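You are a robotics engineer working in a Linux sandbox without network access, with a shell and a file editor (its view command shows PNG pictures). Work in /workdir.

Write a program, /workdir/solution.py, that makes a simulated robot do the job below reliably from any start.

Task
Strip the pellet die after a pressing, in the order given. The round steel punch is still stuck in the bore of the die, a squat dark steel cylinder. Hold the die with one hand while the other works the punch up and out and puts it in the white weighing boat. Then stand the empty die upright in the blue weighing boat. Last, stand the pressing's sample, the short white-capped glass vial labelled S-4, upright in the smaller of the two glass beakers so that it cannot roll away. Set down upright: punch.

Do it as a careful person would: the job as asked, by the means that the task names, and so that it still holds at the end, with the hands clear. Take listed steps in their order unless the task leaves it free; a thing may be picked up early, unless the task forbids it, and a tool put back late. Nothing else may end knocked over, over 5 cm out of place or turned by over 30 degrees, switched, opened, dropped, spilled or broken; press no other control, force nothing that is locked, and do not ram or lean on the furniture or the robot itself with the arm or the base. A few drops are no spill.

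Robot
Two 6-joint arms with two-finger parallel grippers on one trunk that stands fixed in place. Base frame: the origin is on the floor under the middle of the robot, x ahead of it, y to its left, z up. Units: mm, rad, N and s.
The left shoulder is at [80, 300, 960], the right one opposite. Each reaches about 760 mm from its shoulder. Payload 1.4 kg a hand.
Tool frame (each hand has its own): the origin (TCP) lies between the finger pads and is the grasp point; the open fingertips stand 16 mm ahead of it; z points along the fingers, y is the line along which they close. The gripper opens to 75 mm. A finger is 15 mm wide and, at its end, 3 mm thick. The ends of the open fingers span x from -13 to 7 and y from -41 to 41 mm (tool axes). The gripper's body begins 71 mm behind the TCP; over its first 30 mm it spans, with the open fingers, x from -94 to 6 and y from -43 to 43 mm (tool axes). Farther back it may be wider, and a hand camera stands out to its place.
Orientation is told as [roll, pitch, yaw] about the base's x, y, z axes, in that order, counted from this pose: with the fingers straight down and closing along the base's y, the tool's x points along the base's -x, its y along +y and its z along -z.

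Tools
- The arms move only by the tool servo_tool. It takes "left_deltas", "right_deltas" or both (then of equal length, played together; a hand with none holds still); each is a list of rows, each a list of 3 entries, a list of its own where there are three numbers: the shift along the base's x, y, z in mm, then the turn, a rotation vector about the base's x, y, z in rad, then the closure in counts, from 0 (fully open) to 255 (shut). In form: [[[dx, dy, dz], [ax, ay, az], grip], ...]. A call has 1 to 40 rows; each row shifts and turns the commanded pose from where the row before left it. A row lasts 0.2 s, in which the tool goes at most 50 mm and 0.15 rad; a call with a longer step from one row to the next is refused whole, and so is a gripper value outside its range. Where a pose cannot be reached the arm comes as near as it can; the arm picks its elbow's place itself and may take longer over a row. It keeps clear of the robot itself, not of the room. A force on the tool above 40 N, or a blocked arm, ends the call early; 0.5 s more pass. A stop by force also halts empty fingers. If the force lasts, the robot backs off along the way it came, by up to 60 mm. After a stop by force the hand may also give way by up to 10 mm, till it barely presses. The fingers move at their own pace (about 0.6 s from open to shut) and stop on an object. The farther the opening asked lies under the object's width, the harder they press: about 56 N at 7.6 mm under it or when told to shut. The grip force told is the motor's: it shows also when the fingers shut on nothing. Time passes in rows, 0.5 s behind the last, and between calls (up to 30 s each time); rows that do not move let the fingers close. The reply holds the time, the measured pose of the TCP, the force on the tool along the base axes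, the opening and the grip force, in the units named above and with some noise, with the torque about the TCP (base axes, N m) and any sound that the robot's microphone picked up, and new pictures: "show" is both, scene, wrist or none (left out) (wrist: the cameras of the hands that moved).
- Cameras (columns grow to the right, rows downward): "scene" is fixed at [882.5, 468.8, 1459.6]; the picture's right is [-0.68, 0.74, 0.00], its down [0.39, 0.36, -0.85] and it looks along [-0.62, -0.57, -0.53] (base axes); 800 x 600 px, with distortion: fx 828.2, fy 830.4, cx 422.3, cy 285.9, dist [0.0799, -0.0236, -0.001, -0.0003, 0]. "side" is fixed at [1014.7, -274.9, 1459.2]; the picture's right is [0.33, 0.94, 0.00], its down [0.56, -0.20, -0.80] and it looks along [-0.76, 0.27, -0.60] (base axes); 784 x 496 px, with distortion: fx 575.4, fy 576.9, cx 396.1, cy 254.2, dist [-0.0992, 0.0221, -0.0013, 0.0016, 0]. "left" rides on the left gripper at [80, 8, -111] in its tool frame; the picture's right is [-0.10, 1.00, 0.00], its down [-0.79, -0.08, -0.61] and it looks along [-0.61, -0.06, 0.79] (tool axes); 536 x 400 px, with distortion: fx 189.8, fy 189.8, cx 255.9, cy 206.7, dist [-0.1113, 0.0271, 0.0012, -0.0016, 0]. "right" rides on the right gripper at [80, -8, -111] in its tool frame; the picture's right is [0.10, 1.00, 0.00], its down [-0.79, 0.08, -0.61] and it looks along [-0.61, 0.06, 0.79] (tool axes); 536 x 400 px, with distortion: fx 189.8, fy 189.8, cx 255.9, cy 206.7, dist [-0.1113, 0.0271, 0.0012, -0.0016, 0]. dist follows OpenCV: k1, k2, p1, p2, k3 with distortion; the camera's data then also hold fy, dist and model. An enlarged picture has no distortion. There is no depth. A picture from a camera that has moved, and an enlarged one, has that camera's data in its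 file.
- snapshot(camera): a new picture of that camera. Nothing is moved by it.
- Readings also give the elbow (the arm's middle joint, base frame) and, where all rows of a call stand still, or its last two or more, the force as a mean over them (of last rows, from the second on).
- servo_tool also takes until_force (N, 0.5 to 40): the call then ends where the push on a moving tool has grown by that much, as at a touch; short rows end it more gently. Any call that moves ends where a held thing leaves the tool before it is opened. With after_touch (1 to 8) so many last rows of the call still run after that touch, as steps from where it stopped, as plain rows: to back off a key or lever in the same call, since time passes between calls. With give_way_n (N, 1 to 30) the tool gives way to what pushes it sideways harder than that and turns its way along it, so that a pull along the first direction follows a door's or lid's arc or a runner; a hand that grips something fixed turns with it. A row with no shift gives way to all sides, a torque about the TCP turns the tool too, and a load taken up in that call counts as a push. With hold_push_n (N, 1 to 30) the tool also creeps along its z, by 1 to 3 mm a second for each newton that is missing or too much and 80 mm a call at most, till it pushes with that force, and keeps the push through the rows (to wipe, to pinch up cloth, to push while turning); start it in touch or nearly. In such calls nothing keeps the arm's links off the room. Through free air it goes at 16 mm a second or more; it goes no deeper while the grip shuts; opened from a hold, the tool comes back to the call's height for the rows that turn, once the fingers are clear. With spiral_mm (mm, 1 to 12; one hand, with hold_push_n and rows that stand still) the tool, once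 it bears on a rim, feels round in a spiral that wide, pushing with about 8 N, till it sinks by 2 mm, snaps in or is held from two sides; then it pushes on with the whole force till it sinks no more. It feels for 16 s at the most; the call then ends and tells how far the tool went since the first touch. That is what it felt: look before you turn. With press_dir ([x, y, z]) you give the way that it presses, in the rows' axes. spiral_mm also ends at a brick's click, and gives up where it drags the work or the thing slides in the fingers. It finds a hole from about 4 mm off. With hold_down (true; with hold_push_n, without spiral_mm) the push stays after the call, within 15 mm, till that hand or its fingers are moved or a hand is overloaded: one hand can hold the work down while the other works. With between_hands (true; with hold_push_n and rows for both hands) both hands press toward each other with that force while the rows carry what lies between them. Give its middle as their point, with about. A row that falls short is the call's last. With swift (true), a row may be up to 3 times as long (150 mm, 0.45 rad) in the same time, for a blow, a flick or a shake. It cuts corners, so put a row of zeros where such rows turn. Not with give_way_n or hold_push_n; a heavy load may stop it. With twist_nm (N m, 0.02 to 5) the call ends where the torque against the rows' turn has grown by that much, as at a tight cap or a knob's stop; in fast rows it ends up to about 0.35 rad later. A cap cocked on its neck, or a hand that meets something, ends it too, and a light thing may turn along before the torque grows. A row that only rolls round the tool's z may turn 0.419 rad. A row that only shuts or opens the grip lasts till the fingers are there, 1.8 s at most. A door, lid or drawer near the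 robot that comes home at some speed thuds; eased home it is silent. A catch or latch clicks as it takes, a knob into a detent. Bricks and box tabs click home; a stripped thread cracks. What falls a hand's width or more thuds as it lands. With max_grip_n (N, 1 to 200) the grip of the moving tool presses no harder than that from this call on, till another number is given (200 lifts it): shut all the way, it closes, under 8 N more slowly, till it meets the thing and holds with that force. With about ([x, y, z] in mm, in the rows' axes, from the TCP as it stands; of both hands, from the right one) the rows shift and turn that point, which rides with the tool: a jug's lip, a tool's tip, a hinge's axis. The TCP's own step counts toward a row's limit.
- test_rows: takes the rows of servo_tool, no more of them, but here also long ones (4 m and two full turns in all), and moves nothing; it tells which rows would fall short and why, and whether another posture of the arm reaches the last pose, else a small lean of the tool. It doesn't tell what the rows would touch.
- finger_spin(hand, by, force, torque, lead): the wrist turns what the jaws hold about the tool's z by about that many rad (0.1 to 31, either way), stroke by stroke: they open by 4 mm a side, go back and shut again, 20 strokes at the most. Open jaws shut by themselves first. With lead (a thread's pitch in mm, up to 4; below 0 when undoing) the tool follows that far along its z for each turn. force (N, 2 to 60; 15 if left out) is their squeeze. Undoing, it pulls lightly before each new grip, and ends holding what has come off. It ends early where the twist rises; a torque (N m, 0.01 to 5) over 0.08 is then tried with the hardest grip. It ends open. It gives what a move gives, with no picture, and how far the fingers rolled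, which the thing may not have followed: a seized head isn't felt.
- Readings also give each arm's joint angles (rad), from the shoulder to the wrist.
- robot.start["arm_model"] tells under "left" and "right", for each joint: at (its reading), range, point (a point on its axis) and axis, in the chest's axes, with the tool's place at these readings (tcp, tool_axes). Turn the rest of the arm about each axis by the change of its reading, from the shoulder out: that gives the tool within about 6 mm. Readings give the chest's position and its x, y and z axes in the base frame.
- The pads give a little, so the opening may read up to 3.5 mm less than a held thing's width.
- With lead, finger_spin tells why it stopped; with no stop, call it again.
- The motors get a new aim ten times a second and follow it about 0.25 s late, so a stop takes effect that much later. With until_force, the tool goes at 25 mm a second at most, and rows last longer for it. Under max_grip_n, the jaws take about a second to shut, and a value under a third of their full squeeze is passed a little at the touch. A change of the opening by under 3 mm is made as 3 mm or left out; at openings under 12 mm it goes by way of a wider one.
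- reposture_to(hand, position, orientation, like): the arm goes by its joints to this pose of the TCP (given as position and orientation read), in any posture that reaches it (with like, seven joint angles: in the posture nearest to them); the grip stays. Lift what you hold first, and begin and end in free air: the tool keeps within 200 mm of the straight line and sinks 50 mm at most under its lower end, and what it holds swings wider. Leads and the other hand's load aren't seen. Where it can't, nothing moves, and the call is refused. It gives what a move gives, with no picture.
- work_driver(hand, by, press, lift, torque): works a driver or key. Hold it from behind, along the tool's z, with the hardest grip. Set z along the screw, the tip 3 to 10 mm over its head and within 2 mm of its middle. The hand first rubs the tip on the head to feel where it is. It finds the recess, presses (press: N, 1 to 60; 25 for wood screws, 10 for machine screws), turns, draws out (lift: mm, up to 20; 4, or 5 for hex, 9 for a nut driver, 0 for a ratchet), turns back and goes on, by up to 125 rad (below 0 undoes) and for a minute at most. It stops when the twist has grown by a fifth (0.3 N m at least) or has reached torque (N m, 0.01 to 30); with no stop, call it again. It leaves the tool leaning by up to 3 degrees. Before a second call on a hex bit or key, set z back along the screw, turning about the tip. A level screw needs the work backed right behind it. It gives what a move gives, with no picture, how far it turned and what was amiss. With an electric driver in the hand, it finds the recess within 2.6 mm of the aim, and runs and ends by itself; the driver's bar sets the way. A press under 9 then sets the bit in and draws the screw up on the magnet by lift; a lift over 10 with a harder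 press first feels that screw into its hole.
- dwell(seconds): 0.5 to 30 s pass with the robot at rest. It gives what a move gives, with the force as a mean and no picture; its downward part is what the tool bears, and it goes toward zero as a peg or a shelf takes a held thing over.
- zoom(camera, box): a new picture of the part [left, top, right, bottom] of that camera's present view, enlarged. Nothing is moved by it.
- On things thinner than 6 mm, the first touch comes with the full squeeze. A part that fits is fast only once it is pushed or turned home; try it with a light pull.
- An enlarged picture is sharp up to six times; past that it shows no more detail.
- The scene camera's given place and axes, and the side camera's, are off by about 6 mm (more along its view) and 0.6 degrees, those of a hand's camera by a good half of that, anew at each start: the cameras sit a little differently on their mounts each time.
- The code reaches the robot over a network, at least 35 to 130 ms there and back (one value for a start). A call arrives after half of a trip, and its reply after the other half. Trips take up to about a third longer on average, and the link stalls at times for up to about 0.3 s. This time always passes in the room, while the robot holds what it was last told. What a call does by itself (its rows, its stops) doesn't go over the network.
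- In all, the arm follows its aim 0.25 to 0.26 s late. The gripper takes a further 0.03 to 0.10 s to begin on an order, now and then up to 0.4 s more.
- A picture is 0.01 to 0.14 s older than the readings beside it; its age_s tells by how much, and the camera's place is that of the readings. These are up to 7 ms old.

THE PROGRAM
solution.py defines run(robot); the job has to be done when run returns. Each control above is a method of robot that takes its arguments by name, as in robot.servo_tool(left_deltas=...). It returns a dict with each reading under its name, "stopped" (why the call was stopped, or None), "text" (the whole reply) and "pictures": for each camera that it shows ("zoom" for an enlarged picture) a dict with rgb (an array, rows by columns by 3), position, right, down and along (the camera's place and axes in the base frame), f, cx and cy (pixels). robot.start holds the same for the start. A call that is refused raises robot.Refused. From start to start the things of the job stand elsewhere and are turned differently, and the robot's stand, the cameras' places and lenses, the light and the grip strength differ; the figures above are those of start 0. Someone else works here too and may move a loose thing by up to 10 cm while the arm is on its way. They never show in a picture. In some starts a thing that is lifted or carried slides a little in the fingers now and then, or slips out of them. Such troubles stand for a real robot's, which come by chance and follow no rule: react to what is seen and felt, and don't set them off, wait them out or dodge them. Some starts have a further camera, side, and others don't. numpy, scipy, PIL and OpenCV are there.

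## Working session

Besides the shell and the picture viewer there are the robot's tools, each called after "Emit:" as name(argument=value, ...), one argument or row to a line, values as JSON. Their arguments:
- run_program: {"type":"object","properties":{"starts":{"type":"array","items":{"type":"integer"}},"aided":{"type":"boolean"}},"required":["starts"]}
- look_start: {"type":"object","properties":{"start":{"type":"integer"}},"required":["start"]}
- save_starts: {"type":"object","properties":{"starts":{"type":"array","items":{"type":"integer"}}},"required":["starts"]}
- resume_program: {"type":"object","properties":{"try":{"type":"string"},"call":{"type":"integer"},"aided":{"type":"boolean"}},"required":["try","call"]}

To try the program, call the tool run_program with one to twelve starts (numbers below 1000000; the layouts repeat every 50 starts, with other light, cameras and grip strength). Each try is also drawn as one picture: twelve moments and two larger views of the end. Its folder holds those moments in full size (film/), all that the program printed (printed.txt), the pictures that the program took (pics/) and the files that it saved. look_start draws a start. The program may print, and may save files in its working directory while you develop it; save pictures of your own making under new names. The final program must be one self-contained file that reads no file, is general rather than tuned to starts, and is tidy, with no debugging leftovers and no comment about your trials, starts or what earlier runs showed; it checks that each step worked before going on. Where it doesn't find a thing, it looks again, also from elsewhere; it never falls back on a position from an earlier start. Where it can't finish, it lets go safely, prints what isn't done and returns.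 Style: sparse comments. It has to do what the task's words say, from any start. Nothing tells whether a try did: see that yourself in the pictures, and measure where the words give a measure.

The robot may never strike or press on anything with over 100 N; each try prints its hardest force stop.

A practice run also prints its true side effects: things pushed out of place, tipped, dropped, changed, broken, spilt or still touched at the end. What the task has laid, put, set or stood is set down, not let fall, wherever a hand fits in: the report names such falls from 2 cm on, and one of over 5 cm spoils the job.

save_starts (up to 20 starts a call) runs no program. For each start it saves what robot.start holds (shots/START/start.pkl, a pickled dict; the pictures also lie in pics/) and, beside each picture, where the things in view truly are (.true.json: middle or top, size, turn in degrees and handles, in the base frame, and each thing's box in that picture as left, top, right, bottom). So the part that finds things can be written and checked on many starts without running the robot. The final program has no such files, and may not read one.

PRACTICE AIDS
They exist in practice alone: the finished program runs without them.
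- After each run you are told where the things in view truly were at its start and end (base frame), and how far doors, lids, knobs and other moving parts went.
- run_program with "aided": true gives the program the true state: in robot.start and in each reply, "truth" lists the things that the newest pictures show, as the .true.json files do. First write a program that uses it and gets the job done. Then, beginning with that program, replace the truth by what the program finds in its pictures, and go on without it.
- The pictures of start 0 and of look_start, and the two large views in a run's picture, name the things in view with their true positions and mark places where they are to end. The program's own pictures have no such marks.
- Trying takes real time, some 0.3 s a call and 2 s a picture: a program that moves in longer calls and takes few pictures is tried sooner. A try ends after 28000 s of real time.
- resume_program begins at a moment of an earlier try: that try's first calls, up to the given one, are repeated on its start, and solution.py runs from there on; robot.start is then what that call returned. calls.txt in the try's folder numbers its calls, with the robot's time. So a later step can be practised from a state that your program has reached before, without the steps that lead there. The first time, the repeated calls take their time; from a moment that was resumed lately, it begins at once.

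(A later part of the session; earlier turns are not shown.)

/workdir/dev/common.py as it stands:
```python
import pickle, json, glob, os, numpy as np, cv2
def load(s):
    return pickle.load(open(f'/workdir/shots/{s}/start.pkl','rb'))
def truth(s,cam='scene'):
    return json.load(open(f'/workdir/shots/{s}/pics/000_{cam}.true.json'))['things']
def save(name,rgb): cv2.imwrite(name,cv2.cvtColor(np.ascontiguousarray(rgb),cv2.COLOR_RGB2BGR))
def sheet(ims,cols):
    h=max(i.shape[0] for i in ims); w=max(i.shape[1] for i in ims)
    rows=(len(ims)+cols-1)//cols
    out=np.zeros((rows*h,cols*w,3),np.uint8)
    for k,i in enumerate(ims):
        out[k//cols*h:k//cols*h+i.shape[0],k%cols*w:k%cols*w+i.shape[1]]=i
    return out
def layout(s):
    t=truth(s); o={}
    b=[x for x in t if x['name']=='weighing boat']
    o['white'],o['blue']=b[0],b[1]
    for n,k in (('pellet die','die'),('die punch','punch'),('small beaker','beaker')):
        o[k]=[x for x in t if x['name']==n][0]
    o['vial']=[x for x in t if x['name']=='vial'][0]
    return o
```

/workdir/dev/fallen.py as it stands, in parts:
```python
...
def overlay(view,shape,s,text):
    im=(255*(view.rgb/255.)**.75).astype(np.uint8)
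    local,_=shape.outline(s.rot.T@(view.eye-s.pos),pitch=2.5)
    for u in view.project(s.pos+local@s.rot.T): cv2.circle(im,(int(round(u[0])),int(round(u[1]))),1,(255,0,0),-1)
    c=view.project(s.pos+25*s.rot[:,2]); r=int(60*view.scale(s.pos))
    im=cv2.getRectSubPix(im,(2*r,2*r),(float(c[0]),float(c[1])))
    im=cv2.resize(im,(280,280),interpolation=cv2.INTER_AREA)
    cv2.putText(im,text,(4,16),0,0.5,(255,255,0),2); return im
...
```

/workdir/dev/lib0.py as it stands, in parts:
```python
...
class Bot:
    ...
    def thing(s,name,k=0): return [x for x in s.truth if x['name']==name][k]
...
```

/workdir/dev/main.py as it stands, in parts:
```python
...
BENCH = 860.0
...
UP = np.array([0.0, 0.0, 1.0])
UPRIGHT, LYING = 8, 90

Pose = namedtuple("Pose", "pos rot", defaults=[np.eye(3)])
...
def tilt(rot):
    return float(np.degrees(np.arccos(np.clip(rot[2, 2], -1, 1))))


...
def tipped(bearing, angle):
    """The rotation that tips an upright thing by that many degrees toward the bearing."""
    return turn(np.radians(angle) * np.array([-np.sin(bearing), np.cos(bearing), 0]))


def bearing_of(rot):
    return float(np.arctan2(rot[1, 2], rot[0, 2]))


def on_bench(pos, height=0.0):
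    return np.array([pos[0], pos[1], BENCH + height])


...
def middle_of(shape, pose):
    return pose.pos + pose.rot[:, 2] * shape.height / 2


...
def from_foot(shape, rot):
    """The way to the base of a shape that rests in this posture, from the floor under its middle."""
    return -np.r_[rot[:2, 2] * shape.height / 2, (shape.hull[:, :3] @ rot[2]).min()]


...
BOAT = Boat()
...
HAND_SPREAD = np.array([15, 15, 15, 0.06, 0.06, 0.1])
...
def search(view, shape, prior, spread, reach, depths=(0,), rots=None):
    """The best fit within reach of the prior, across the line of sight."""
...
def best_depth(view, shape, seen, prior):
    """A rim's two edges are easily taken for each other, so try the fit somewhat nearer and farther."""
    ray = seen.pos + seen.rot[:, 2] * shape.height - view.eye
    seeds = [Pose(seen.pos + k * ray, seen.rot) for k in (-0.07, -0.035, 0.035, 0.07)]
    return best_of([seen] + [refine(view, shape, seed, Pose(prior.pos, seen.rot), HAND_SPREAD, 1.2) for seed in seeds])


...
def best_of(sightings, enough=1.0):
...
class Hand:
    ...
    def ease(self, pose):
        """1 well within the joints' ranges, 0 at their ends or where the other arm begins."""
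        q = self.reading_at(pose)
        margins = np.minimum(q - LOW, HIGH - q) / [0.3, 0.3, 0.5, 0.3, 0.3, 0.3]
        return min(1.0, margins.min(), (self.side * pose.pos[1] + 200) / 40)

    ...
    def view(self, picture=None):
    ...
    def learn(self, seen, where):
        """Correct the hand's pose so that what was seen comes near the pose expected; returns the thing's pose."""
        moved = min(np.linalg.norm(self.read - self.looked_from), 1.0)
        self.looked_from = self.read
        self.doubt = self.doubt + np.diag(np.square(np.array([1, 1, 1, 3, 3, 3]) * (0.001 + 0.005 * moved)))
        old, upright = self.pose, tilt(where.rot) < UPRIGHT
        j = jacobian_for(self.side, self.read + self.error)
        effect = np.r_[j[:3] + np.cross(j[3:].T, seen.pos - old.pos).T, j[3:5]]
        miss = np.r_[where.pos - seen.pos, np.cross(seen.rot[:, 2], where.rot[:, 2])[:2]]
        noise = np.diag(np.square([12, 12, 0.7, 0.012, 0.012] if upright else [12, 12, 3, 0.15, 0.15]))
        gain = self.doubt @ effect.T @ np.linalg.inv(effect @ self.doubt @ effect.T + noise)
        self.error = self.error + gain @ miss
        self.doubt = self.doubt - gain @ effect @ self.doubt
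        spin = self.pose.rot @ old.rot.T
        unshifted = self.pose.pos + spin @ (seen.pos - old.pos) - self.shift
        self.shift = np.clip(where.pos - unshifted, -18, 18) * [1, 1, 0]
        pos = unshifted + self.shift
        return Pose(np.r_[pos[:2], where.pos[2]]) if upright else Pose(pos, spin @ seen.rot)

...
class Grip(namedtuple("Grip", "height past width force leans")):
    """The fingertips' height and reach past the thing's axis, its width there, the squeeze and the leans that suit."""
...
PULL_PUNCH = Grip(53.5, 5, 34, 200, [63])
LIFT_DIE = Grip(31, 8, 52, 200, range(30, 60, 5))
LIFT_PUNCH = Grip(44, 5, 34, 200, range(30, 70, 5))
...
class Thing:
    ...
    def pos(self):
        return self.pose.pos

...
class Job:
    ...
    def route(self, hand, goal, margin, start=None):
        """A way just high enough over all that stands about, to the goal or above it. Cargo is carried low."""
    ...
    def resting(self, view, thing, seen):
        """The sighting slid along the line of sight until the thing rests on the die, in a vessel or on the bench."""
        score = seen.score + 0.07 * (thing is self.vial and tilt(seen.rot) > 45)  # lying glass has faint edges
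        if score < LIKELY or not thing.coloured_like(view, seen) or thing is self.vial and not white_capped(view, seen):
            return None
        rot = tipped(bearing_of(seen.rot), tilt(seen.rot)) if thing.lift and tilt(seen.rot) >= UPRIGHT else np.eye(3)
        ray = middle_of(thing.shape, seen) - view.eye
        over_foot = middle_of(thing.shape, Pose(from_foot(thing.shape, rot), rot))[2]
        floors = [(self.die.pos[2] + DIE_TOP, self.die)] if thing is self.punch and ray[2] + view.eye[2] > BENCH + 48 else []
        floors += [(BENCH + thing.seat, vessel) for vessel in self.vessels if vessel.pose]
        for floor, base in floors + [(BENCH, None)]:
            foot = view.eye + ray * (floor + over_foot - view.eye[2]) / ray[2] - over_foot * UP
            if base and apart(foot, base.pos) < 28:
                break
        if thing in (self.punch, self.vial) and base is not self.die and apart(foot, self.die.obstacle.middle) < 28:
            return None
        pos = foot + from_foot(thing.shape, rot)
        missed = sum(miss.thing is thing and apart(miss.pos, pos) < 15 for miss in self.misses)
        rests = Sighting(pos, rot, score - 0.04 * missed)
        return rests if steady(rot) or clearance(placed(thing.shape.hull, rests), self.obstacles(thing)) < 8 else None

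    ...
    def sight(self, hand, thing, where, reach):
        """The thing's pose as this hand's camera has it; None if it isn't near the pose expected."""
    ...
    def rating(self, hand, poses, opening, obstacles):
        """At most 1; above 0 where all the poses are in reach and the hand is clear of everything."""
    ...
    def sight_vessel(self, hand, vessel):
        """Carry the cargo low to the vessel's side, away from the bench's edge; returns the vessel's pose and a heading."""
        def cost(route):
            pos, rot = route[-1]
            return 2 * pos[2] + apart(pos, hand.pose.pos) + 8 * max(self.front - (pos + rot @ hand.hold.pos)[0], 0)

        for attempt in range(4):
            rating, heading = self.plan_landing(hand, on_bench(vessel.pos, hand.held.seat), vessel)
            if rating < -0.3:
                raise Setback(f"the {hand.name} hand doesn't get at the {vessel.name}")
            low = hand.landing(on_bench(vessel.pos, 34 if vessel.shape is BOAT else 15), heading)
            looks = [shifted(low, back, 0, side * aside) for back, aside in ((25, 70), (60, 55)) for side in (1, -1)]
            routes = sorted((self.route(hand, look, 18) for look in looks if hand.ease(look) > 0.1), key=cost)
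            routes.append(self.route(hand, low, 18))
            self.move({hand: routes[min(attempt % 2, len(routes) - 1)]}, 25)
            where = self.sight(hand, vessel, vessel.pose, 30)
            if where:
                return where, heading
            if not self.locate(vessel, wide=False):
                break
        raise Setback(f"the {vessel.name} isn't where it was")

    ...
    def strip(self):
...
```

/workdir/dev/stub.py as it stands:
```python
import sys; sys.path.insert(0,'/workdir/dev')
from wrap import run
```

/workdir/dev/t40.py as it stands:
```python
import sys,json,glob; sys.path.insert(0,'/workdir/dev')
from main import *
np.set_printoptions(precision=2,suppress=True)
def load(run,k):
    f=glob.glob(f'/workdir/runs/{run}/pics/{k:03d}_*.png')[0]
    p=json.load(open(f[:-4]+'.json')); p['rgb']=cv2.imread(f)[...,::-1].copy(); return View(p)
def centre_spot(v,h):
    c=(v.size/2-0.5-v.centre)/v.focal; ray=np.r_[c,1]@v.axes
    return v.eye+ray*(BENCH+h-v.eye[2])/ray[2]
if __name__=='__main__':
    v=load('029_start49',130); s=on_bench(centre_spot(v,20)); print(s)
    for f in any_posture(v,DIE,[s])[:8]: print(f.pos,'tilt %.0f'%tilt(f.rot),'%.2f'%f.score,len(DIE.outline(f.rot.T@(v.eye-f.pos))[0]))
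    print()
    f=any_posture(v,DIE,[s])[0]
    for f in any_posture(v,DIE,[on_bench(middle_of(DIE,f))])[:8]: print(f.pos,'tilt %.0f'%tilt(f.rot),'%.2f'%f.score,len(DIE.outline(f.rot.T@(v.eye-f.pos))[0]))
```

```bash
cd /workdir/dev && cat > t50.py <<'EOF'
from t40 import *
import fallen
from common import save,sheet
np.set_printoptions(precision=1,suppress=True)
ims=[]
for k,hide in ((382,[(248,110),(400,110),(400,300),(235,300)]),(424,[(300,148),(400,148),(400,300),(288,300)]),(433,[(300,165),(400,165),(400,300),(285,300)]),(467,[(248,80),(400,80),(400,300),(232,300)])):
    for wide in (0,1):
        v=load('029_start49',k); sc=v.size[0]/400; cv2.fillConvexPoly(v.hidden,(np.array(hide)*sc).astype(np.int32),1)
        where=Pose(on_bench(centre_spot(v,10)))
        priors=[where]+[Pose(where.pos,r) for r in [tipped(b,6) for b in np.arange(6)*np.pi/3]]*wide
        fits=[best_depth(v,BOAT,search(v,BOAT,p,HAND_SPREAD,30,np.linspace(-0.6,0.6,5)*30),p) for p in priors]; seen=best_of(fits)
        print(k,wide,seen.pos,'%.2f tilt %.1f'%(seen.score,tilt(seen.rot)),[round(float(f.score),2) for f in fits])
        ims.append(fallen.overlay(v,BOAT,seen,f'{k} {seen.score:.2f}'))
save('a.png',sheet(ims,4))
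EOF
python t50.py
```

```text
382 0 [ 577.1 -110.4  866.2] 0.60 tilt 4.6 [0.6]
382 1 [ 573.6 -113.1  862.4] 0.83 tilt 3.8 [0.6, 0.83, 0.82, 0.45, 0.61, 0.62, 0.82]
424 0 [ 542.5 -110.3  835.4] 0.27 tilt 5.1 [0.27]
424 1 [ 544.6 -120.1  867.9] 0.43 tilt 5.8 [0.27, 0.35, 0.4, 0.25, 0.29, 0.29, 0.43]
433 0 [ 543.6 -125.1  870.7] 0.31 tilt 1.5 [0.31]
433 1 [ 541.3 -125.9  868.4] 0.42 tilt 6.5 [0.31, 0.38, 0.33, 0.27, 0.28, 0.35, 0.42]
467 0 [ 575.8 -116.1  853.6] 0.74 tilt 0.5 [0.74]
467 1 [ 575.8 -116.1  853.6] 0.74 tilt 0.5 [0.74, 0.74, 0.71, 0.53, 0.52, 0.32, 0.73]
```

View /workdir/dev/a.png

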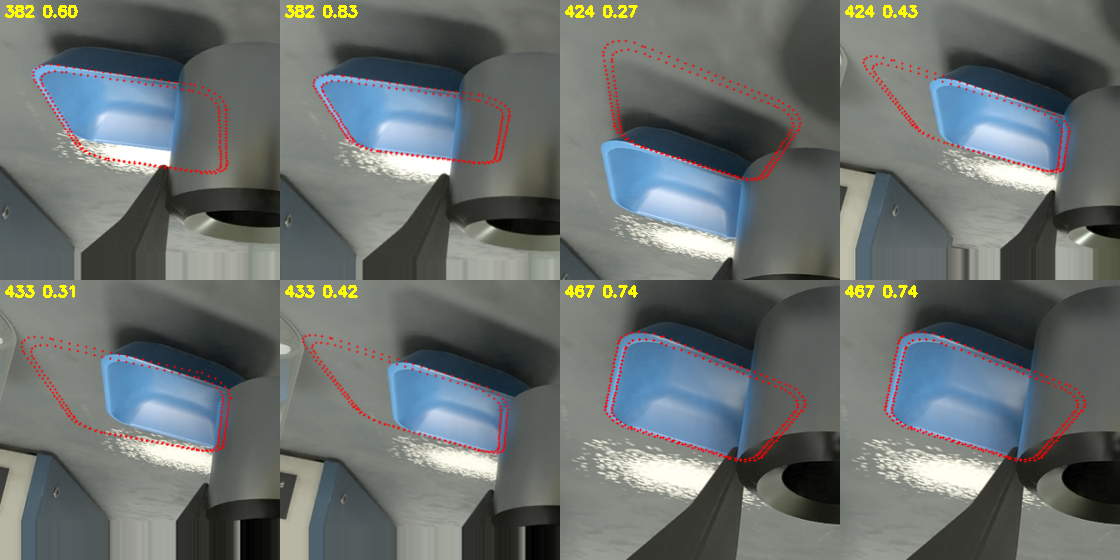

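```bash
cd /workdir/dev && python - <<'EOF'
s=open('main.py').read()
def rep(a,b,n=1):
    global s
    assert s.count(a)==n,(s.count(a),a); s=s.replace(a,b)
rep('UPRIGHT, LYING = 8, 90','PLUMB, UPRIGHT, LYING = 2.5, 8, 90')
rep('''        rot = tipped(bearing_of(seen.rot), tilt(seen.rot)) if thing.lift and tilt(seen.rot) >= UPRIGHT else np.eye(3)
        ray = middle_of(thing.shape, seen) - view.eye
        over_foot = middle_of(thing.shape, Pose(from_foot(thing.shape, rot), rot))[2]
''','''        ray = middle_of(thing.shape, seen) - view.eye
''')
rep('''        for floor, base in floors + [(BENCH, None)]:
''','''        for floor, base in floors + [(BENCH, None)]:
            askew = thing.lift and tilt(seen.rot) >= (PLUMB if base else UPRIGHT)
            rot = tipped(bearing_of(seen.rot), tilt(seen.rot)) if askew else np.eye(3)
            over_foot = middle_of(thing.shape, Pose(from_foot(thing.shape, rot), rot))[2]
''')
rep('old, upright = self.pose, tilt(where.rot) < UPRIGHT','old, plumb = self.pose, tilt(where.rot) < PLUMB')
rep('[12, 12, 0.7, 0.012, 0.012] if upright else','[12, 12, 0.7, 0.012, 0.012] if plumb else')
rep('return Pose(np.r_[pos[:2], where.pos[2]]) if upright else','return Pose(np.r_[pos[:2], where.pos[2]], where.rot) if plumb else')
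rep('LIFT_DIE = Grip(31, 8, 52, 200, range(30, 60, 5))','LIFT_DIE = Grip(31, 8, 52, 200, range(30, 65, 5))')
rep('''            routes = sorted((self.route(hand, look, 18) for look in looks if hand.ease(look) > 0.1), key=cost)
''','''            looks = [look for look in looks if self.rating(hand, [look], hand.width, []) > 0]
            routes = sorted((self.route(hand, look, 18) for look in looks), key=cost)
''')
rep('where = self.sight(hand, vessel, vessel.pose, 30)','where = self.sight(hand, vessel, vessel.pose, 30 + 7 * attempt)')
open('main.py','w').write(s)
EOF
grep -n "upright\b" main.py | head -30; grep -hE "(scene|side) PUNCH 0\.[6-9].*tilt 0$" ../runs/02[1-7]*/log.txt | grep -o "tilt [0-9.]* |" | awk '{print $2}' | sort -n | awk '{a[NR]=$1} END{print NR,a[int(NR*.5)],a[int(NR*.9)],a[int(NR*.98)],a[NR]}'; time OMP_NUM_THREADS=1 OPENBLAS_NUM_THREADS=1 python sim.py 0 1 2 3 4 5 2>&1 | cut -c1-620 | tail
```

```text
57:    """The rotation that tips an upright thing by that many degrees toward the bearing."""
390:    """Fits resting near those spots, upright, leaning, lying or upside down; the best supported first."""
699:    def upright(self):
1046:                options.append((rating - 0.012 * (abs(lean) - grip.leans[0]) * thing.upright, rating, hand.name, heading, lean))
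1297:    def set_upright(self, thing):
1305:            if plan.rating > 0 or thing.upright:
1313:        if self.pinning or not thing.upright:
1314:            self.set_upright(thing)
1333:                if not (thing.is_in(vessel) and thing.upright) or thing in self.pinning
176 0.6 1.1 1.6 2.0
18 2 no hand has room and reach to move the die {} {'blue boat': [709.0, 6.0], 'white boat': [504.0, 272.0], 'small beaker': [508.0, -173.0], 'die': [500.0, -50.0], 'vial': [460.0, -250.0]}
fails [(18, 2, 'no hand has room and reach to move the die')] rows 176
tight [(0, 1, 0.92, 7), (3, 0, 0.99, 7), (3, 1, 0.99, 7), (3, 3, 0.99, 7), (4, 1, 1.0, 7), (5, 5, 0.81, 7), (7, 5, 0.9, 7), (8, 5, 0.91, 7), (26, 1, 0.83, 7), (35, 0, 0.81, 7), (35, 1, 0.81, 7), (35, 2, 0.62, 7)]
punch path 359 mm/run above 55: 1.7% near edge 3.6% min ease 0.22 gap 7 {}
die path 207 mm/run above 55: 2.2% near edge 0.5% min ease 0.49 gap 143 {}
vial path 282 mm/run above 55: 44.1% near edge 0.1% min ease 0.03 gap 251 {}
real	3m27.034s
user	6m31.186s
sys	0m1.524s
```

```bash
cd /workdir && cp dev/main.py dev/main_v10.py && cat > dev/plan.py <<'EOF'
PLAN={
 449:[('die','look',0),('die','rim',0)],
 440:[('die','lift',60),('punch','high',0)],
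 441:[('die','high',0),('punch','rim',0)],
 442:[('die','look',50),('die','high',0)],
 443:[('die','rim',0),('die','high',12)],
 444:[('punch','high',15),('die','over',10)],
}
EOF
cp dev/stub.py solution.py
```

```text
(no output)
```

Emit:
run_program(
  starts=[449,440,441,442,443,444],
  aided=true,
)

```text
start 449: the program ran to its end; ended at 245 s after 240 calls; force stops 0; side effects: none; picture: runs/031_start449/film.png
truly, at the start (base frame, mm): pellet die middle [500.0, 0.0, 880.0], turned -90.0 degrees; die punch middle [500.0, 0.0, 893.0], turned -90.0 degrees; weighing boat middle [465.0, 272.0, 870.0], turned -8.0 degrees; weighing boat middle [609.0, -112.0, 870.0], turned -89.0 degrees; vial middle [460.0, -200.0, 890.0], turned -90.0 degrees; small beaker middle [574.0, -206.0, 898.0], turned 83.0 degrees; vial cap middle [460.0, -200.0, 917.0], turned -90.0 degrees; stirring rod middle [680.0, -350.0, 863.0], turned -88.0 degrees; teaspoon middle [690.0, 230.0, 867.0], turned -86.0 degrees; tall vial middle [700.0, 450.0, 908.0], turned -90.0 degrees; vial cap middle [700.0, 450.0, 953.0], turned -90.0 degrees; pellet press power button middle [780.0, -405.0, 955.0], slid to -0.0 (shut 0.0, open 2.0); balance tare button middle [802.0, 200.0, 917.0], slid to -0.0 (shut 0.0, open 2.0); pellet press release button middle [807.0, -405.0, 976.0], slid to -0.0 (shut 0.0, open 2.0); top bench unit drawer middle [650.0, -600.0, 688.0], slid to 0.0 (shut 0.0, open 475.0); tall vial middle [700.0, 627.0, 911.0], turned -80.0 degrees
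truly, at the end (base frame, mm): pellet die middle [606.0, -63.0, 887.0], turned -58.0 degrees; die punch middle [467.0, 272.0, 889.0], turned -6.0 degrees; weighing boat middle [467.0, 272.0, 870.0], turned -9.0 degrees; weighing boat middle [606.0, -63.0, 870.0], turned -87.0 degrees; vial middle [574.0, -206.0, 893.0], turned -90.0 degrees; small beaker middle [573.0, -207.0, 898.0], turned 83.0 degrees; vial cap middle [574.0, -206.0, 920.0], turned -90.0 degrees; vial cap middle [700.0, 450.0, 953.0], turned -90.0 degrees; stirring rod middle [680.0, -350.0, 863.0], turned -88.0 degrees; tall vial middle [700.0, 450.0, 908.0], turned -90.0 degrees; teaspoon middle [690.0, 230.0, 867.0], turned -86.0 degrees
truly, parts that move: pellet press power button slides from 0 (shut) to 2 (open) mm: -0 at the start, -0 to -0 on the way, -0 at the end; balance tare button slides from 0 (shut) to 2 (open) mm: -0 at the start, -0 to -0 on the way, -0 at the end; pellet press release button slides from 0 (shut) to 2 (open) mm: -0 at the start, -0 to -0 on the way, -0 at the end; top bench unit drawer slides from 0 (shut) to 475 (open) mm: 0 at the start, 0 to 0 on the way, 0 at the end; pellet press guard door turns from 0 (shut) to 115 (open) degrees: 0 at the start, 0 to 0 on the way, 0 at the end; pellet press start button slides from 0 (shut) to 2 (open) mm: -0 at the start, -0 to -0 on the way, -0 at the end; pellet press ram slides from 0 (shut) to 10 (open) mm: -0 at the start, -0 to -0 on the way, -0 at the end; pellet press screw pad slides from 0 (shut) to 70 (open) mm: 0 at the start, 0 to 0 on the way, 0 at the end
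Setback: the die left the fingers.
Setback: the die left the fingers.
Done: the punch, the die and the vial stand in their places.

start 440: the program ran to its end; ended at 187 s after 181 calls; force stops 0; side effects: none; picture: runs/031_start440/film.png
truly, at the start (base frame, mm): pellet die middle [500.0, 50.0, 880.0], turned -90.0 degrees; die punch middle [500.0, 50.0, 893.0], turned -90.0 degrees; weighing boat middle [472.0, 145.0, 870.0], turned -17.0 degrees; weighing boat middle [622.0, 43.0, 870.0], turned -119.0 degrees; vial middle [460.0, -150.0, 890.0], turned -90.0 degrees; small beaker middle [555.0, -90.0, 898.0], turned 98.0 degrees; vial cap middle [460.0, -150.0, 917.0], turned -90.0 degrees; stirring rod middle [680.0, -300.0, 863.0], turned -88.0 degrees; teaspoon middle [690.0, 280.0, 867.0], turned -86.0 degrees; tall vial middle [700.0, 500.0, 908.0], turned -90.0 degrees; vial cap middle [700.0, 500.0, 953.0], turned -90.0 degrees; pellet press power button middle [780.0, -355.0, 955.0], slid to -0.0 (shut 0.0, open 2.0); top bench unit drawer middle [650.0, -550.0, 688.0], slid to 0.0 (shut 0.0, open 475.0); balance tare button middle [802.0, 250.0, 917.0], slid to -0.0 (shut 0.0, open 2.0); pellet press release button middle [807.0, -355.0, 976.0], slid to -0.0 (shut 0.0, open 2.0); vortex mixer middle [767.0, -520.0, 897.0], turned -90.0 degrees
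truly, at the end (base frame, mm): pellet die middle [621.0, 42.0, 887.0], turned -85.0 degrees; die punch middle [465.0, 144.0, 889.0], turned -12.0 degrees; weighing boat middle [468.0, 145.0, 870.0], turned -17.0 degrees; weighing boat middle [621.0, 43.0, 870.0], turned -119.0 degrees; vial middle [557.0, -88.0, 893.0], turned -85.0 degrees; small beaker middle [556.0, -90.0, 898.0], turned 98.0 degrees; vial cap middle [557.0, -88.0, 920.0], turned -85.0 degrees; stirring rod middle [680.0, -300.0, 863.0], turned -88.0 degrees; teaspoon middle [690.0, 280.0, 867.0], turned -86.0 degrees; vial cap middle [700.0, 500.0, 953.0], turned -90.0 degrees; tall vial middle [700.0, 500.0, 908.0], turned -90.0 degrees
truly, parts that move: pellet press power button slides from 0 (shut) to 2 (open) mm: -0 at the start, -0 to -0 on the way, -0 at the end; top bench unit drawer slides from 0 (shut) to 475 (open) mm: 0 at the start, 0 to 0 on the way, 0 at the end; balance tare button slides from 0 (shut) to 2 (open) mm: -0 at the start, -0 to -0 on the way, -0 at the end; pellet press release button slides from 0 (shut) to 2 (open) mm: -0 at the start, -0 to -0 on the way, -0 at the end; balance right door slides from 0 (shut) to 150 (open) mm: 0 at the start, 0 to 0 on the way, 0 at the end; pellet press guard door turns from 0 (shut) to 115 (open) degrees: 0 at the start, 0 to 0 on the way, 0 at the end; pellet press start button slides from 0 (shut) to 2 (open) mm: -0 at the start, -0 to -0 on the way, -0 at the end; mixer cup slides from 0 (shut) to 3 (open) mm: -0 at the start, -0 to -0 on the way, -0 at the end
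Setback: the punch left the fingers.
Done: the punch, the die and the vial stand in their places.

start 441: the program ran to its end; ended at 305 s after 296 calls; force stops 0; side effects: none; picture: runs/031_start441/film.png
truly, at the start (base frame, mm): pellet die middle [450.0, 50.0, 880.0], turned -90.0 degrees; die punch middle [450.0, 50.0, 893.0], turned -90.0 degrees; weighing boat middle [450.0, 138.0, 870.0], turned -159.0 degrees; weighing boat middle [551.0, 131.0, 870.0], turned -162.0 degrees; vial middle [410.0, -150.0, 890.0], turned -90.0 degrees; small beaker middle [565.0, -139.0, 898.0], turned 121.0 degrees; vial cap middle [410.0, -150.0, 917.0], turned -90.0 degrees; stirring rod middle [630.0, -300.0, 863.0], turned -88.0 degrees; teaspoon middle [640.0, 280.0, 867.0], turned -86.0 degrees; tall vial middle [650.0, 500.0, 908.0], turned -90.0 degrees; vial cap middle [650.0, 500.0, 953.0], turned -90.0 degrees; balance tare button middle [752.0, 250.0, 917.0], slid to -0.0 (shut 0.0, open 2.0); vortex mixer middle [717.0, -520.0, 897.0], turned -90.0 degrees; mixer cup middle [720.0, -520.0, 942.0], slid to -0.0 (shut 0.0, open 3.0); magnetic stir bar middle [641.0, -640.0, 864.0], turned -70.0 degrees
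truly, at the end (base frame, mm): pellet die middle [552.0, 132.0, 887.0], turned -58.0 degrees; die punch middle [450.0, 137.0, 889.0], turned -73.0 degrees; weighing boat middle [451.0, 138.0, 870.0], turned -159.0 degrees; weighing boat middle [552.0, 132.0, 870.0], turned -158.0 degrees; vial middle [565.0, -136.0, 893.0], turned -91.0 degrees; small beaker middle [564.0, -138.0, 898.0], turned 121.0 degrees; vial cap middle [565.0, -136.0, 920.0], turned -91.0 degrees; stirring rod middle [630.0, -300.0, 863.0], turned -88.0 degrees; teaspoon middle [640.0, 280.0, 867.0], turned -86.0 degrees; vial cap middle [650.0, 500.0, 953.0], turned -90.0 degrees; tall vial middle [650.0, 500.0, 908.0], turned -90.0 degrees; mixer cup middle [720.0, -520.0, 942.0], slid to -0.0 (shut 0.0, open 3.0); balance tare button middle [752.0, 250.0, 917.0], slid to -0.0 (shut 0.0, open 2.0)
truly, parts that move: balance tare button slides from 0 (shut) to 2 (open) mm: -0 at the start, -0 to -0 on the way, -0 at the end; mixer cup slides from 0 (shut) to 3 (open) mm: -0 at the start, -0 to -0 on the way, -0 at the end; pellet press power button slides from 0 (shut) to 2 (open) mm: -0 at the start, -0 to -0 on the way, -0 at the end; pellet press release button slides from 0 (shut) to 2 (open) mm: -0 at the start, -0 to -0 on the way, -0 at the end; pellet press guard door turns from 0 (shut) to 115 (open) degrees: 0 at the start, 0 to 0 on the way, 0 at the end; pellet press start button slides from 0 (shut) to 2 (open) mm: -0 at the start, -0 to -0 on the way, -0 at the end; balance right door slides from 0 (shut) to 150 (open) mm: 0 at the start, 0 to 0 on the way, 0 at the end; pellet press ram slides from 0 (shut) to 10 (open) mm: -0 at the start, -0 to -0 on the way, -0 at the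 end
Setback: the punch left the fingers.
Setback: the punch left the fingers.
Setback: the die left the fingers.
Setback: the die left the fingers.
Done: the punch, the die and the vial stand in their places.

start 442: the program ran to its end; ended at 185 s after 165 calls; force stops 0; side effects: none; picture: runs/031_start442/film.png
truly, at the start (base frame, mm): pellet die middle [500.0, 0.0, 880.0], turned -90.0 degrees; die punch middle [500.0, 0.0, 893.0], turned -90.0 degrees; weighing boat middle [584.0, 72.0, 870.0], turned -171.0 degrees; weighing boat middle [632.0, -52.0, 870.0], turned 7.0 degrees; vial middle [460.0, -200.0, 890.0], turned -90.0 degrees; small beaker middle [533.0, -164.0, 898.0], turned -95.0 degrees; vial cap middle [460.0, -200.0, 917.0], turned -90.0 degrees; stirring rod middle [680.0, -350.0, 863.0], turned -88.0 degrees; teaspoon middle [690.0, 230.0, 867.0], turned -86.0 degrees; tall vial middle [700.0, 450.0, 908.0], turned -90.0 degrees; vial cap middle [700.0, 450.0, 953.0], turned -90.0 degrees; pellet press power button middle [780.0, -405.0, 955.0], slid to -0.0 (shut 0.0, open 2.0); balance tare button middle [802.0, 200.0, 917.0], slid to -0.0 (shut 0.0, open 2.0); pellet press release button middle [807.0, -405.0, 976.0], slid to -0.0 (shut 0.0, open 2.0); top bench unit drawer middle [650.0, -600.0, 688.0], slid to 0.0 (shut 0.0, open 475.0); tall vial middle [700.0, 627.0, 911.0], turned -80.0 degrees
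truly, at the end (base frame, mm): pellet die middle [620.0, -55.0, 887.0], turned -98.0 degrees; die punch middle [579.0, 73.0, 889.0], turned -20.0 degrees; weighing boat middle [585.0, 72.0, 870.0], turned -171.0 degrees; weighing boat middle [620.0, -55.0, 870.0], turned 16.0 degrees; vial middle [529.0, -167.0, 893.0], turned -85.0 degrees; small beaker middle [532.0, -164.0, 898.0], turned -95.0 degrees; vial cap middle [529.0, -167.0, 920.0], turned -85.0 degrees; stirring rod middle [680.0, -350.0, 863.0], turned -88.0 degrees; vial cap middle [700.0, 450.0, 953.0], turned -90.0 degrees; tall vial middle [700.0, 450.0, 908.0], turned -90.0 degrees; teaspoon middle [690.0, 230.0, 867.0], turned -86.0 degrees
truly, parts that move: pellet press power button slides from 0 (shut) to 2 (open) mm: -0 at the start, -0 to -0 on the way, -0 at the end; balance tare button slides from 0 (shut) to 2 (open) mm: -0 at the start, -0 to -0 on the way, -0 at the end; pellet press release button slides from 0 (shut) to 2 (open) mm: -0 at the start, -0 to -0 on the way, -0 at the end; top bench unit drawer slides from 0 (shut) to 475 (open) mm: 0 at the start, 0 to 0 on the way, 0 at the end; balance right door slides from 0 (shut) to 150 (open) mm: 0 at the start, 0 to 0 on the way, 0 at the end; pellet press start button slides from 0 (shut) to 2 (open) mm: -0 at the start, -0 to -0 on the way, -0 at the end; mixer cup slides from 0 (shut) to 3 (open) mm: -0 at the start, -0 to -0 on the way, -0 at the end
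Setback: the die left the fingers.
Done: the punch, the die and the vial stand in their places.

start 443: the program ran to its end; ended at 251 s after 226 calls; force stops 0; side effects: none; picture: runs/031_start443/film.png
truly, at the start (base frame, mm): pellet die middle [500.0, 150.0, 880.0], turned -90.0 degrees; die punch middle [500.0, 150.0, 893.0], turned -90.0 degrees; weighing boat middle [441.0, 247.0, 870.0], turned 0.0 degrees; weighing boat middle [540.0, 59.0, 870.0], turned 166.0 degrees; vial middle [460.0, -50.0, 890.0], turned -90.0 degrees; small beaker middle [626.0, -122.0, 898.0], turned 9.0 degrees; vial cap middle [460.0, -50.0, 917.0], turned -90.0 degrees; stirring rod middle [680.0, -200.0, 863.0], turned -88.0 degrees; top bench unit drawer middle [650.0, -450.0, 688.0], slid to 0.0 (shut 0.0, open 475.0); magnetic stir bar middle [691.0, -540.0, 864.0], turned -70.0 degrees; vortex mixer middle [767.0, -420.0, 897.0], turned -90.0 degrees; pellet press power button middle [780.0, -255.0, 955.0], slid to -0.0 (shut 0.0, open 2.0); teaspoon middle [690.0, 380.0, 867.0], turned -86.0 degrees; mixer cup middle [770.0, -420.0, 942.0], slid to -0.0 (shut 0.0, open 3.0); pellet press release button middle [807.0, -255.0, 976.0], slid to -0.0 (shut 0.0, open 2.0); second bench unit drawer middle [650.0, -450.0, 566.0], slid to 0.0 (shut 0.0, open 475.0)
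truly, at the end (base frame, mm): pellet die middle [534.0, 60.0, 887.0], turned -91.0 degrees; die punch middle [435.0, 246.0, 889.0], turned -26.0 degrees; weighing boat middle [443.0, 247.0, 870.0], turned -1.0 degrees; weighing boat middle [533.0, 60.0, 870.0], turned 166.0 degrees; vial middle [635.0, -119.0, 893.0], turned -99.0 degrees; small beaker middle [627.0, -122.0, 898.0], turned 10.0 degrees; vial cap middle [635.0, -119.0, 920.0], turned -99.0 degrees; teaspoon middle [690.0, 380.0, 867.0], turned -86.0 degrees; stirring rod middle [680.0, -200.0, 863.0], turned -88.0 degrees
truly, parts that move: top bench unit drawer slides from 0 (shut) to 475 (open) mm: 0 at the start, 0 to 0 on the way, 0 at the end; pellet press power button slides from 0 (shut) to 2 (open) mm: -0 at the start, -0 to -0 on the way, -0 at the end; mixer cup slides from 0 (shut) to 3 (open) mm: -0 at the start, -0 to -0 on the way, -0 at the end; pellet press release button slides from 0 (shut) to 2 (open) mm: -0 at the start, -0 to -0 on the way, -0 at the end; second bench unit drawer slides from 0 (shut) to 475 (open) mm: 0 at the start, 0 to 0 on the way, 0 at the end; balance tare button slides from 0 (shut) to 2 (open) mm: -0 at the start, -0 to -0 on the way, -0 at the end; balance right door slides from 0 (shut) to 150 (open) mm: 0 at the start, 0 to 0 on the way, 0 at the end; pellet press guard door turns from 0 (shut) to 115 (open) degrees: 0 at the start, 0 to 0 on the way, 0 at the end
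Setback: the die left the fingers.
Setback: the die left the fingers.
Done: the punch, the die and the vial stand in their places.

start 444: the program ran to its end; ended at 570 s after 512 calls; force stops 1, the hardest at 40 N; side effects: punch tipped; spoon was pushed out of place; boat was pushed out of place; boat was dropped, not set down; picture: runs/031_start444/film.png
truly, at the start (base frame, mm): pellet die middle [450.0, 0.0, 880.0], turned -90.0 degrees; die punch middle [450.0, 0.0, 893.0], turned -90.0 degrees; weighing boat middle [425.0, 236.0, 870.0], turned -152.0 degrees; weighing boat middle [557.0, 46.0, 870.0], turned -39.0 degrees; vial middle [410.0, -200.0, 890.0], turned -90.0 degrees; small beaker middle [524.0, -158.0, 898.0], turned 37.0 degrees; vial cap middle [410.0, -200.0, 917.0], turned -90.0 degrees; stirring rod middle [630.0, -350.0, 863.0], turned -88.0 degrees; teaspoon middle [640.0, 230.0, 867.0], turned -86.0 degrees; pellet press power button middle [730.0, -405.0, 955.0], slid to -0.0 (shut 0.0, open 2.0); tall vial middle [650.0, 450.0, 908.0], turned -90.0 degrees; vial cap middle [650.0, 450.0, 953.0], turned -90.0 degrees; pellet press release button middle [757.0, -405.0, 976.0], slid to -0.0 (shut 0.0, open 2.0); top bench unit drawer middle [600.0, -600.0, 688.0], slid to 0.0 (shut 0.0, open 475.0); vortex mixer middle [717.0, -570.0, 897.0], turned -90.0 degrees; pellet press start button middle [785.0, -405.0, 998.0], slid to -0.0 (shut 0.0, open 2.0)
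truly, at the end (base frame, mm): pellet die middle [449.0, 1.0, 880.0], turned -90.0 degrees; die punch middle [436.0, 236.0, 876.0], turned -3.0 degrees; weighing boat middle [557.0, 46.0, 870.0], turned -39.0 degrees; vial middle [410.0, -200.0, 890.0], turned -90.0 degrees; small beaker middle [524.0, -158.0, 898.0], turned 37.0 degrees; vial cap middle [410.0, -200.0, 917.0], turned -90.0 degrees; vial cap middle [650.0, 450.0, 953.0], turned -90.0 degrees; stirring rod middle [630.0, -350.0, 863.0], turned -88.0 degrees; tall vial middle [650.0, 450.0, 908.0], turned -90.0 degrees; pellet press power button middle [730.0, -405.0, 955.0], slid to -0.0 (shut 0.0, open 2.0); pellet press release button middle [757.0, -405.0, 976.0], slid to -0.0 (shut 0.0, open 2.0)
truly, parts that move: pellet press power button slides from 0 (shut) to 2 (open) mm: -0 at the start, -0 to -0 on the way, -0 at the end; pellet press release button slides from 0 (shut) to 2 (open) mm: -0 at the start, -0 to -0 on the way, -0 at the end; top bench unit drawer slides from 0 (shut) to 475 (open) mm: 0 at the start, 0 to 0 on the way, 0 at the end; pellet press start button slides from 0 (shut) to 2 (open) mm: -0 at the start, -0 to -0 on the way, -0 at the end; balance tare button slides from 0 (shut) to 2 (open) mm: -0 at the start, -0 to -0 on the way, -0 at the end; balance right door slides from 0 (shut) to 150 (open) mm: 0 at the start, 0 to 0 on the way, 0 at the end; balance left door slides from 0 (shut) to 150 (open) mm: 0 at the start, 0 to 0 on the way, 0 at the end; pellet press guard door turns from 0 (shut) to 115 (open) degrees: 0 at the start, 0 to 0 on the way, 0 at the end
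Setback: the punch left the fingers.
Setback: the fingers missed the punch.
Setback: the fingers missed the punch.
Setback: the fingers missed the punch.
Setback: the punch isn't where it was.
Setback: the fingers missed the punch.
Setback: the fingers missed the punch.
Setback: the fingers missed the punch.
Setback: stopped in row 1 (left hand): the force on the tool passed its limit at 40 N (the readings are from after the stop); the commanded pose is now the measured one.
Setback: stopped in row 6 (left hand): the held thing left the tool; the commanded pose is now the measured one.
Stopped because the white boat isn't to be seen. Not done: punch into the white boat, die into the blue boat, vial into the small beaker.
```

```bash
cd /workdir && awk '/FAULT/{f=1} f' runs/031_start444/log.txt | grep -E "FAULT|take_stock|> pick|grip |arrived|look.* left PUNCH|STOPPED|^ *[0-9.]+ #[0-9]+ ! pick|study" | sed -E 's/take_stock.*white boat (\[[^|]*) \|.*\| (punch.*)/stock W\1 \2/; s/  +/ /g' | cut -c1-175 | head -64
```

```text
 61.5 #53 FAULT ('punch', 'high', 15) cargo [429.2 232.8 888.9]
 72.3 #58 grip right 73.70 = None width 73.7 force 0.1
 77.8 #68 study[26] scene punch [439.2 221.1 878.6] axis [-0.76, 0.64, 0.07] 0.71 | true [417. 241. 880.] tilt 86
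 77.8 #68 stock W[419.8 238.9 860. ] punch [438.9 219.6 877.1] TILT 86
 77.8 #68 > pick punch (0.79 g44 left -50.03 -55)
 85.7 #70 look[27] left PUNCH 0.54 [437. 220. 878.8] d [-2. 0.4 1.7] tilt 85.7 | true [417. 241. 880.] tilt 86
 87.4 #72 look[28] left PUNCH 0.53 [441.9 217.7 875.4] d [ 3. -1.9 -2.4] tilt 85.8 | true [417. 241. 880.] tilt 86
 89.1 #74 look[29] left PUNCH 0.55 [437.7 221.5 878.4] d [-1.2 2. 2. ] tilt 86.0 | true [417. 241. 880.] tilt 86
 94.7 #81 look[30] left PUNCH 0.35 [439.7 224.5 878.9] d [0.8 4.9 1.3] tilt 86.8 | true [424. 239. 880.] tilt 87
 97.4 #84 look[31] left PUNCH 0.49 [443.8 216.9 877.5] d [ 4.9 -2.6 -1.4] tilt 86.9 | true [424. 239. 880.] tilt 87
100.5 #88 look[32] left PUNCH 0.55 [444.5 220.5 878.2] d [5.6 0.9 0.4] tilt 86.1 | true [429. 240. 880.] tilt 87
100.5 #88 arrived [-3.6 0.8 0.1] shift [-14.6 -4. -0. ] err [-0.1 -0. -0.4 -0.2 -0.4 -0.2]
102.0 #89 grip left 0 200 = None width 0.0 force 42.8
103.0 #90 grip left 56 = None width 56.2 force 0.0
103.0 #90 ! pick the fingers missed the punch
106.6 #103 study[44] scene punch [488. 248.5 884.6] axis [-0.98, -0.19, -0.05] 0.70 | true [460. 246. 882.] tilt 93
106.6 #103 stock W[462.8 242. 860. ] punch [487.7 246.1 882.3] TILT 92
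106.6 #103 > pick punch (0.79 g44 left 21.06 -55)
115.8 #105 look[45] left PUNCH 0.45 [475.7 244.7 880.9] d [-12. -1.4 -1.4] tilt 94.2 | true [460. 246. 882.] tilt 93
117.3 #107 look[46] left PUNCH 0.48 [487.7 247.5 882.8] d [-0. 1.4 -0.1] tilt 92.3 | true [460. 246. 882.] tilt 93
119.0 #109 look[47] left PUNCH 0.49 [489.8 246.4 882.2] d [ 2.1 0.3 -0.8] tilt 92.7 | true [460. 246. 882.] tilt 93
121.4 #112 look[48] left PUNCH 0.46 [492.4 245.6 882.9] d [ 4.7 -0.5 0.5] tilt 93.8 | true [464. 245. 882.] tilt 93
121.4 #112 arrived [-1.9 0.6 0.9] shift [-6.2 -3.2 -0. ] err [-0. 0.1 -0.4 -0.7 -0.3 -0.3]
122.9 #113 grip left 0 200 = None width 0.0 force 39.8
124.2 #114 grip left 56 = None width 55.5 force 0.1
124.2 #114 ! pick the fingers missed the punch
128.0 #125 study[59] scene punch [525.2 222.4 885.7] axis [-0.86, 0.5, -0.02] 0.70 | true [500. 234. 882.] tilt 92
128.0 #125 stock W[496.8 235.1 860. ] punch [524.8 217.3 880.8] TILT 91
128.0 #125 > pick punch (0.79 g44 left -40.19 -55)
135.6 #127 look[60] left PUNCH 0.43 [521.1 215.2 881.6] d [-3.7 -2. 0.8] tilt 91.5 | true [500. 234. 882.] tilt 92
137.2 #129 look[61] left PUNCH 0.49 [524.7 218.4 881. ] d [-0.1 1.1 -0.1] tilt 91.3 | true [500. 234. 882.] tilt 92
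139.1 #131 look[62] left PUNCH 0.57 [524.8 216.6 881.6] d [ 0.1 -0.7 0.5] tilt 91.9 | true [500. 234. 882.] tilt 92
144.4 #138 look[63] left PUNCH 0.40 [531.5 222.4 880.6] d [ 6.7 5.1 -0.8] tilt 93.5 | true [508. 236. 882.] tilt 91
148.9 #143 look[64] left PUNCH 0.48 [526.1 216.5 881.7] d [ 1.3 -0.8 0.9] tilt 92.0 | true [513. 234. 881.] tilt 91
151.1 #146 look[65] left PUNCH 0.53 [530.2 215.3 880.4] d [ 5.4 -2. -0.9] tilt 90.4 | true [513. 234. 881.] tilt 91
151.1 #146 arrived [-6.7 1.9 -1.5] shift [-15.1 -4.2 0. ] err [-0.1 0. -0.3 -0.7 -0.2 -0.3]
152.6 #147 grip left 0 200 = None width 0.0 force 39.7
153.8 #148 grip left 56 = None width 56.2 force 0.1
153.8 #148 ! pick the fingers missed the punch
157.9 #161 study[77] scene punch [572.9 247.1 879.3] axis [-0.99, -0.13, 0.06] 0.65 | true [545. 246. 880.] tilt 86
157.9 #161 stock W[546.5 243.2 860. ] punch [572.8 245.1 877.4] TILT 86
157.9 #161 > pick punch (0.79 g44 left 7.37 -35)
167.2 #163 look[78] left PUNCH 0.46 [574.5 243.4 871.7] d [ 1.6 -1.7 -5.6] tilt 88.2 | true [545. 246. 880.] tilt 86
169.2 #165 look[79] left PUNCH 0.44 [569.9 246.5 878.3] d [-4.4 1.4 2.4] tilt 87.5 | true [545. 246. 880.] tilt 86
170.9 #167 look[80] left PUNCH 0.52 [563. 243.4 879.2] d [-11.2 -1.7 2.2] tilt 87.2 | true [545. 246. 880.] tilt 86
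170.9 #167 ! pick the punch isn't where it was
175.4 #176 stock W[546.4 243.4 860. ] punch [567.8 249.1 877. ] TILT 85
175.4 #176 > pick punch (0.62 g44 left 17.41 -50)
181.0 #178 look[88] left PUNCH 0.55 [562.5 242.2 879.2] d [-5.3 -6.9 2.2] tilt 86.2 | true [545. 246. 880.] tilt 86
184.2 #182 look[89] left PUNCH 0.57 [566.1 248.2 879.1] d [-1.8 -0.9 1.3] tilt 87.4 | true [545. 246. 880.] tilt 86
187.5 #186 look[90] left PUNCH 0.46 [575.5 250.1 876.1] d [ 7.6 1. -2.6] tilt 87.2 | true [545. 246. 880.] tilt 86
193.4 #193 look[91] left PUNCH 0.53 [577.1 244.3 877.7] d [ 9.2 -4.8 0. ] tilt 87.9 | true [551. 243. 880.] tilt 86
193.4 #193 arrived [-1.3 -0. -1.9] shift [-8.5 0.5 0. ] err [-0.2 0.1 -0.2 -1.2 0.6 -0.5]
194.9 #194 grip left 0 200 = None width 0.0 force 43.3
196.1 #195 grip left 56 = None width 55.9 force 0.1
196.1 #195 ! pick the fingers missed the punch
200.3 #207 study[102] scene punch [607.6 214.7 878.8] axis [-0.94, 0.33, 0.07] 0.71 | true [581. 225. 879.] tilt 87
200.3 #207 stock W[582.9 223.4 860. ] punch [607.7 213. 877.1] TILT 86
200.3 #207 > pick punch (0.79 g44 left -19.20 -35)
209.5 #209 look[103] left PUNCH 0.40 [614.7 213.2 873.2] d [ 7.1 0.2 -3.9] tilt 87.3 | true [581. 225. 879.] tilt 87
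212.2 #212 look[104] left PUNCH 0.43 [604.8 213. 877.9] d [-2.9 0. 2.1] tilt 87.6 | true [581. 225. 879.] tilt 87
214.8 #215 look[105] left PUNCH 0.46 [607.3 213.2 877.8] d [-0.4 0.2 0.4] tilt 87.3 | true [581. 225. 879.] tilt 87
223.0 #224 look[106] left PUNCH 0.42 [613.3 212.2 878.4] d [ 5.6 -0.8 0.8] tilt 87.2 | true [591. 223. 880.] tilt 87
229.9 #232 look[107] left PUNCH 0.52 [610.6 211.3 876.2] d [ 2.9 -1.7 -2.1] tilt 87.1 | true [598. 221. 880.] tilt 87
```

```bash
cd /workdir && cat > dev/t51.py <<'EOF'
import glob,re,sys,numpy as np
for f in sorted(sum((glob.glob(f'/workdir/runs/{p}*/log.txt') for p in sys.argv[1:]),[])):
    run=f.split('/')[-2]; L=open(f).read().split('\n'); st={}
    for i,l in enumerate(L):
        if 'take_stock' in l: st={m[0].strip():(np.array(m[1].split(),float),m[2]) for m in re.findall(r'(?:None|\|) ([a-z ]+) \[([^\]]*)\](?: TILT (\d+))?',l)}
        m=re.search(r'> pick (\w+) (\(.*\))',l)
        if m and m[1] in st:
            p,t=st[m[1]]; d=min(np.linalg.norm((p-st[b][0])[:2]) for b in ('white boat','blue boat'))
            if t or d<50:
                res='?'
                for x in L[i+1:]:
                    if '! pick' in x: res=x.split('! pick')[1]; break
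                    if '> put' in x: res='ok'; break
                print(run[4:],m[1],'tilt',t or 0,'z %.0f'%(p[2]-860),'boat %.0f'%d if d<60 else 'bench',re.sub(r'\.\d\d ',' ',m[2][5:]),res[:40])
EOF
python dev/t51.py 019 02 031 | awk '/bench/{b[$2" "$NF]++; next} {print} END{for(k in b) print k,b[k]}'
```

```text
start208 die tilt 18 z 15 boat 11  g31 left -20 30)  the left hand doesn't get to its place
start210 punch tilt 83 z 17 boat 26  g18 left -24 120) ok
start211 punch tilt 0 z 3 boat 5  g44 left 0 30) ok
start440 punch tilt 0 z 3 boat 7  g44 left -20 30) ok
start441 die tilt 0 z 7 boat 1  g31 left -20 30) ok
start442 die tilt 0 z 10 boat 3  g31 right 17 45) ok
start443 die tilt 0 z 9 boat 1  g31 left -29 35) ok
start444 punch tilt 86 z 17 boat 27  g44 left -50 -55)  the fingers missed the punch
start444 punch tilt 92 z 22 boat 25  g44 left 21 -55)  the fingers missed the punch
start444 punch tilt 91 z 21 boat 33  g44 left -40 -55)  the fingers missed the punch
start444 punch tilt 86 z 17 boat 26  g44 left 7 -35)  the punch isn't where it was
start444 punch tilt 85 z 17 boat 22  g44 left 17 -50)  the fingers missed the punch
start444 punch tilt 86 z 17 boat 27  g44 left -19 -35)  the fingers missed the punch
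start444 punch tilt 86 z 17 boat 27  g44 left -18 -35)  the fingers missed the punch
start444 punch tilt 86 z 17 boat 27  g44 left -19 -35)  stopped in row 1 (left hand): the force
start449 die tilt 0 z 8 boat 1  g31 right -11 45) ok
punch ok 12
vial ok 12
punch was 1
vial was 16
```

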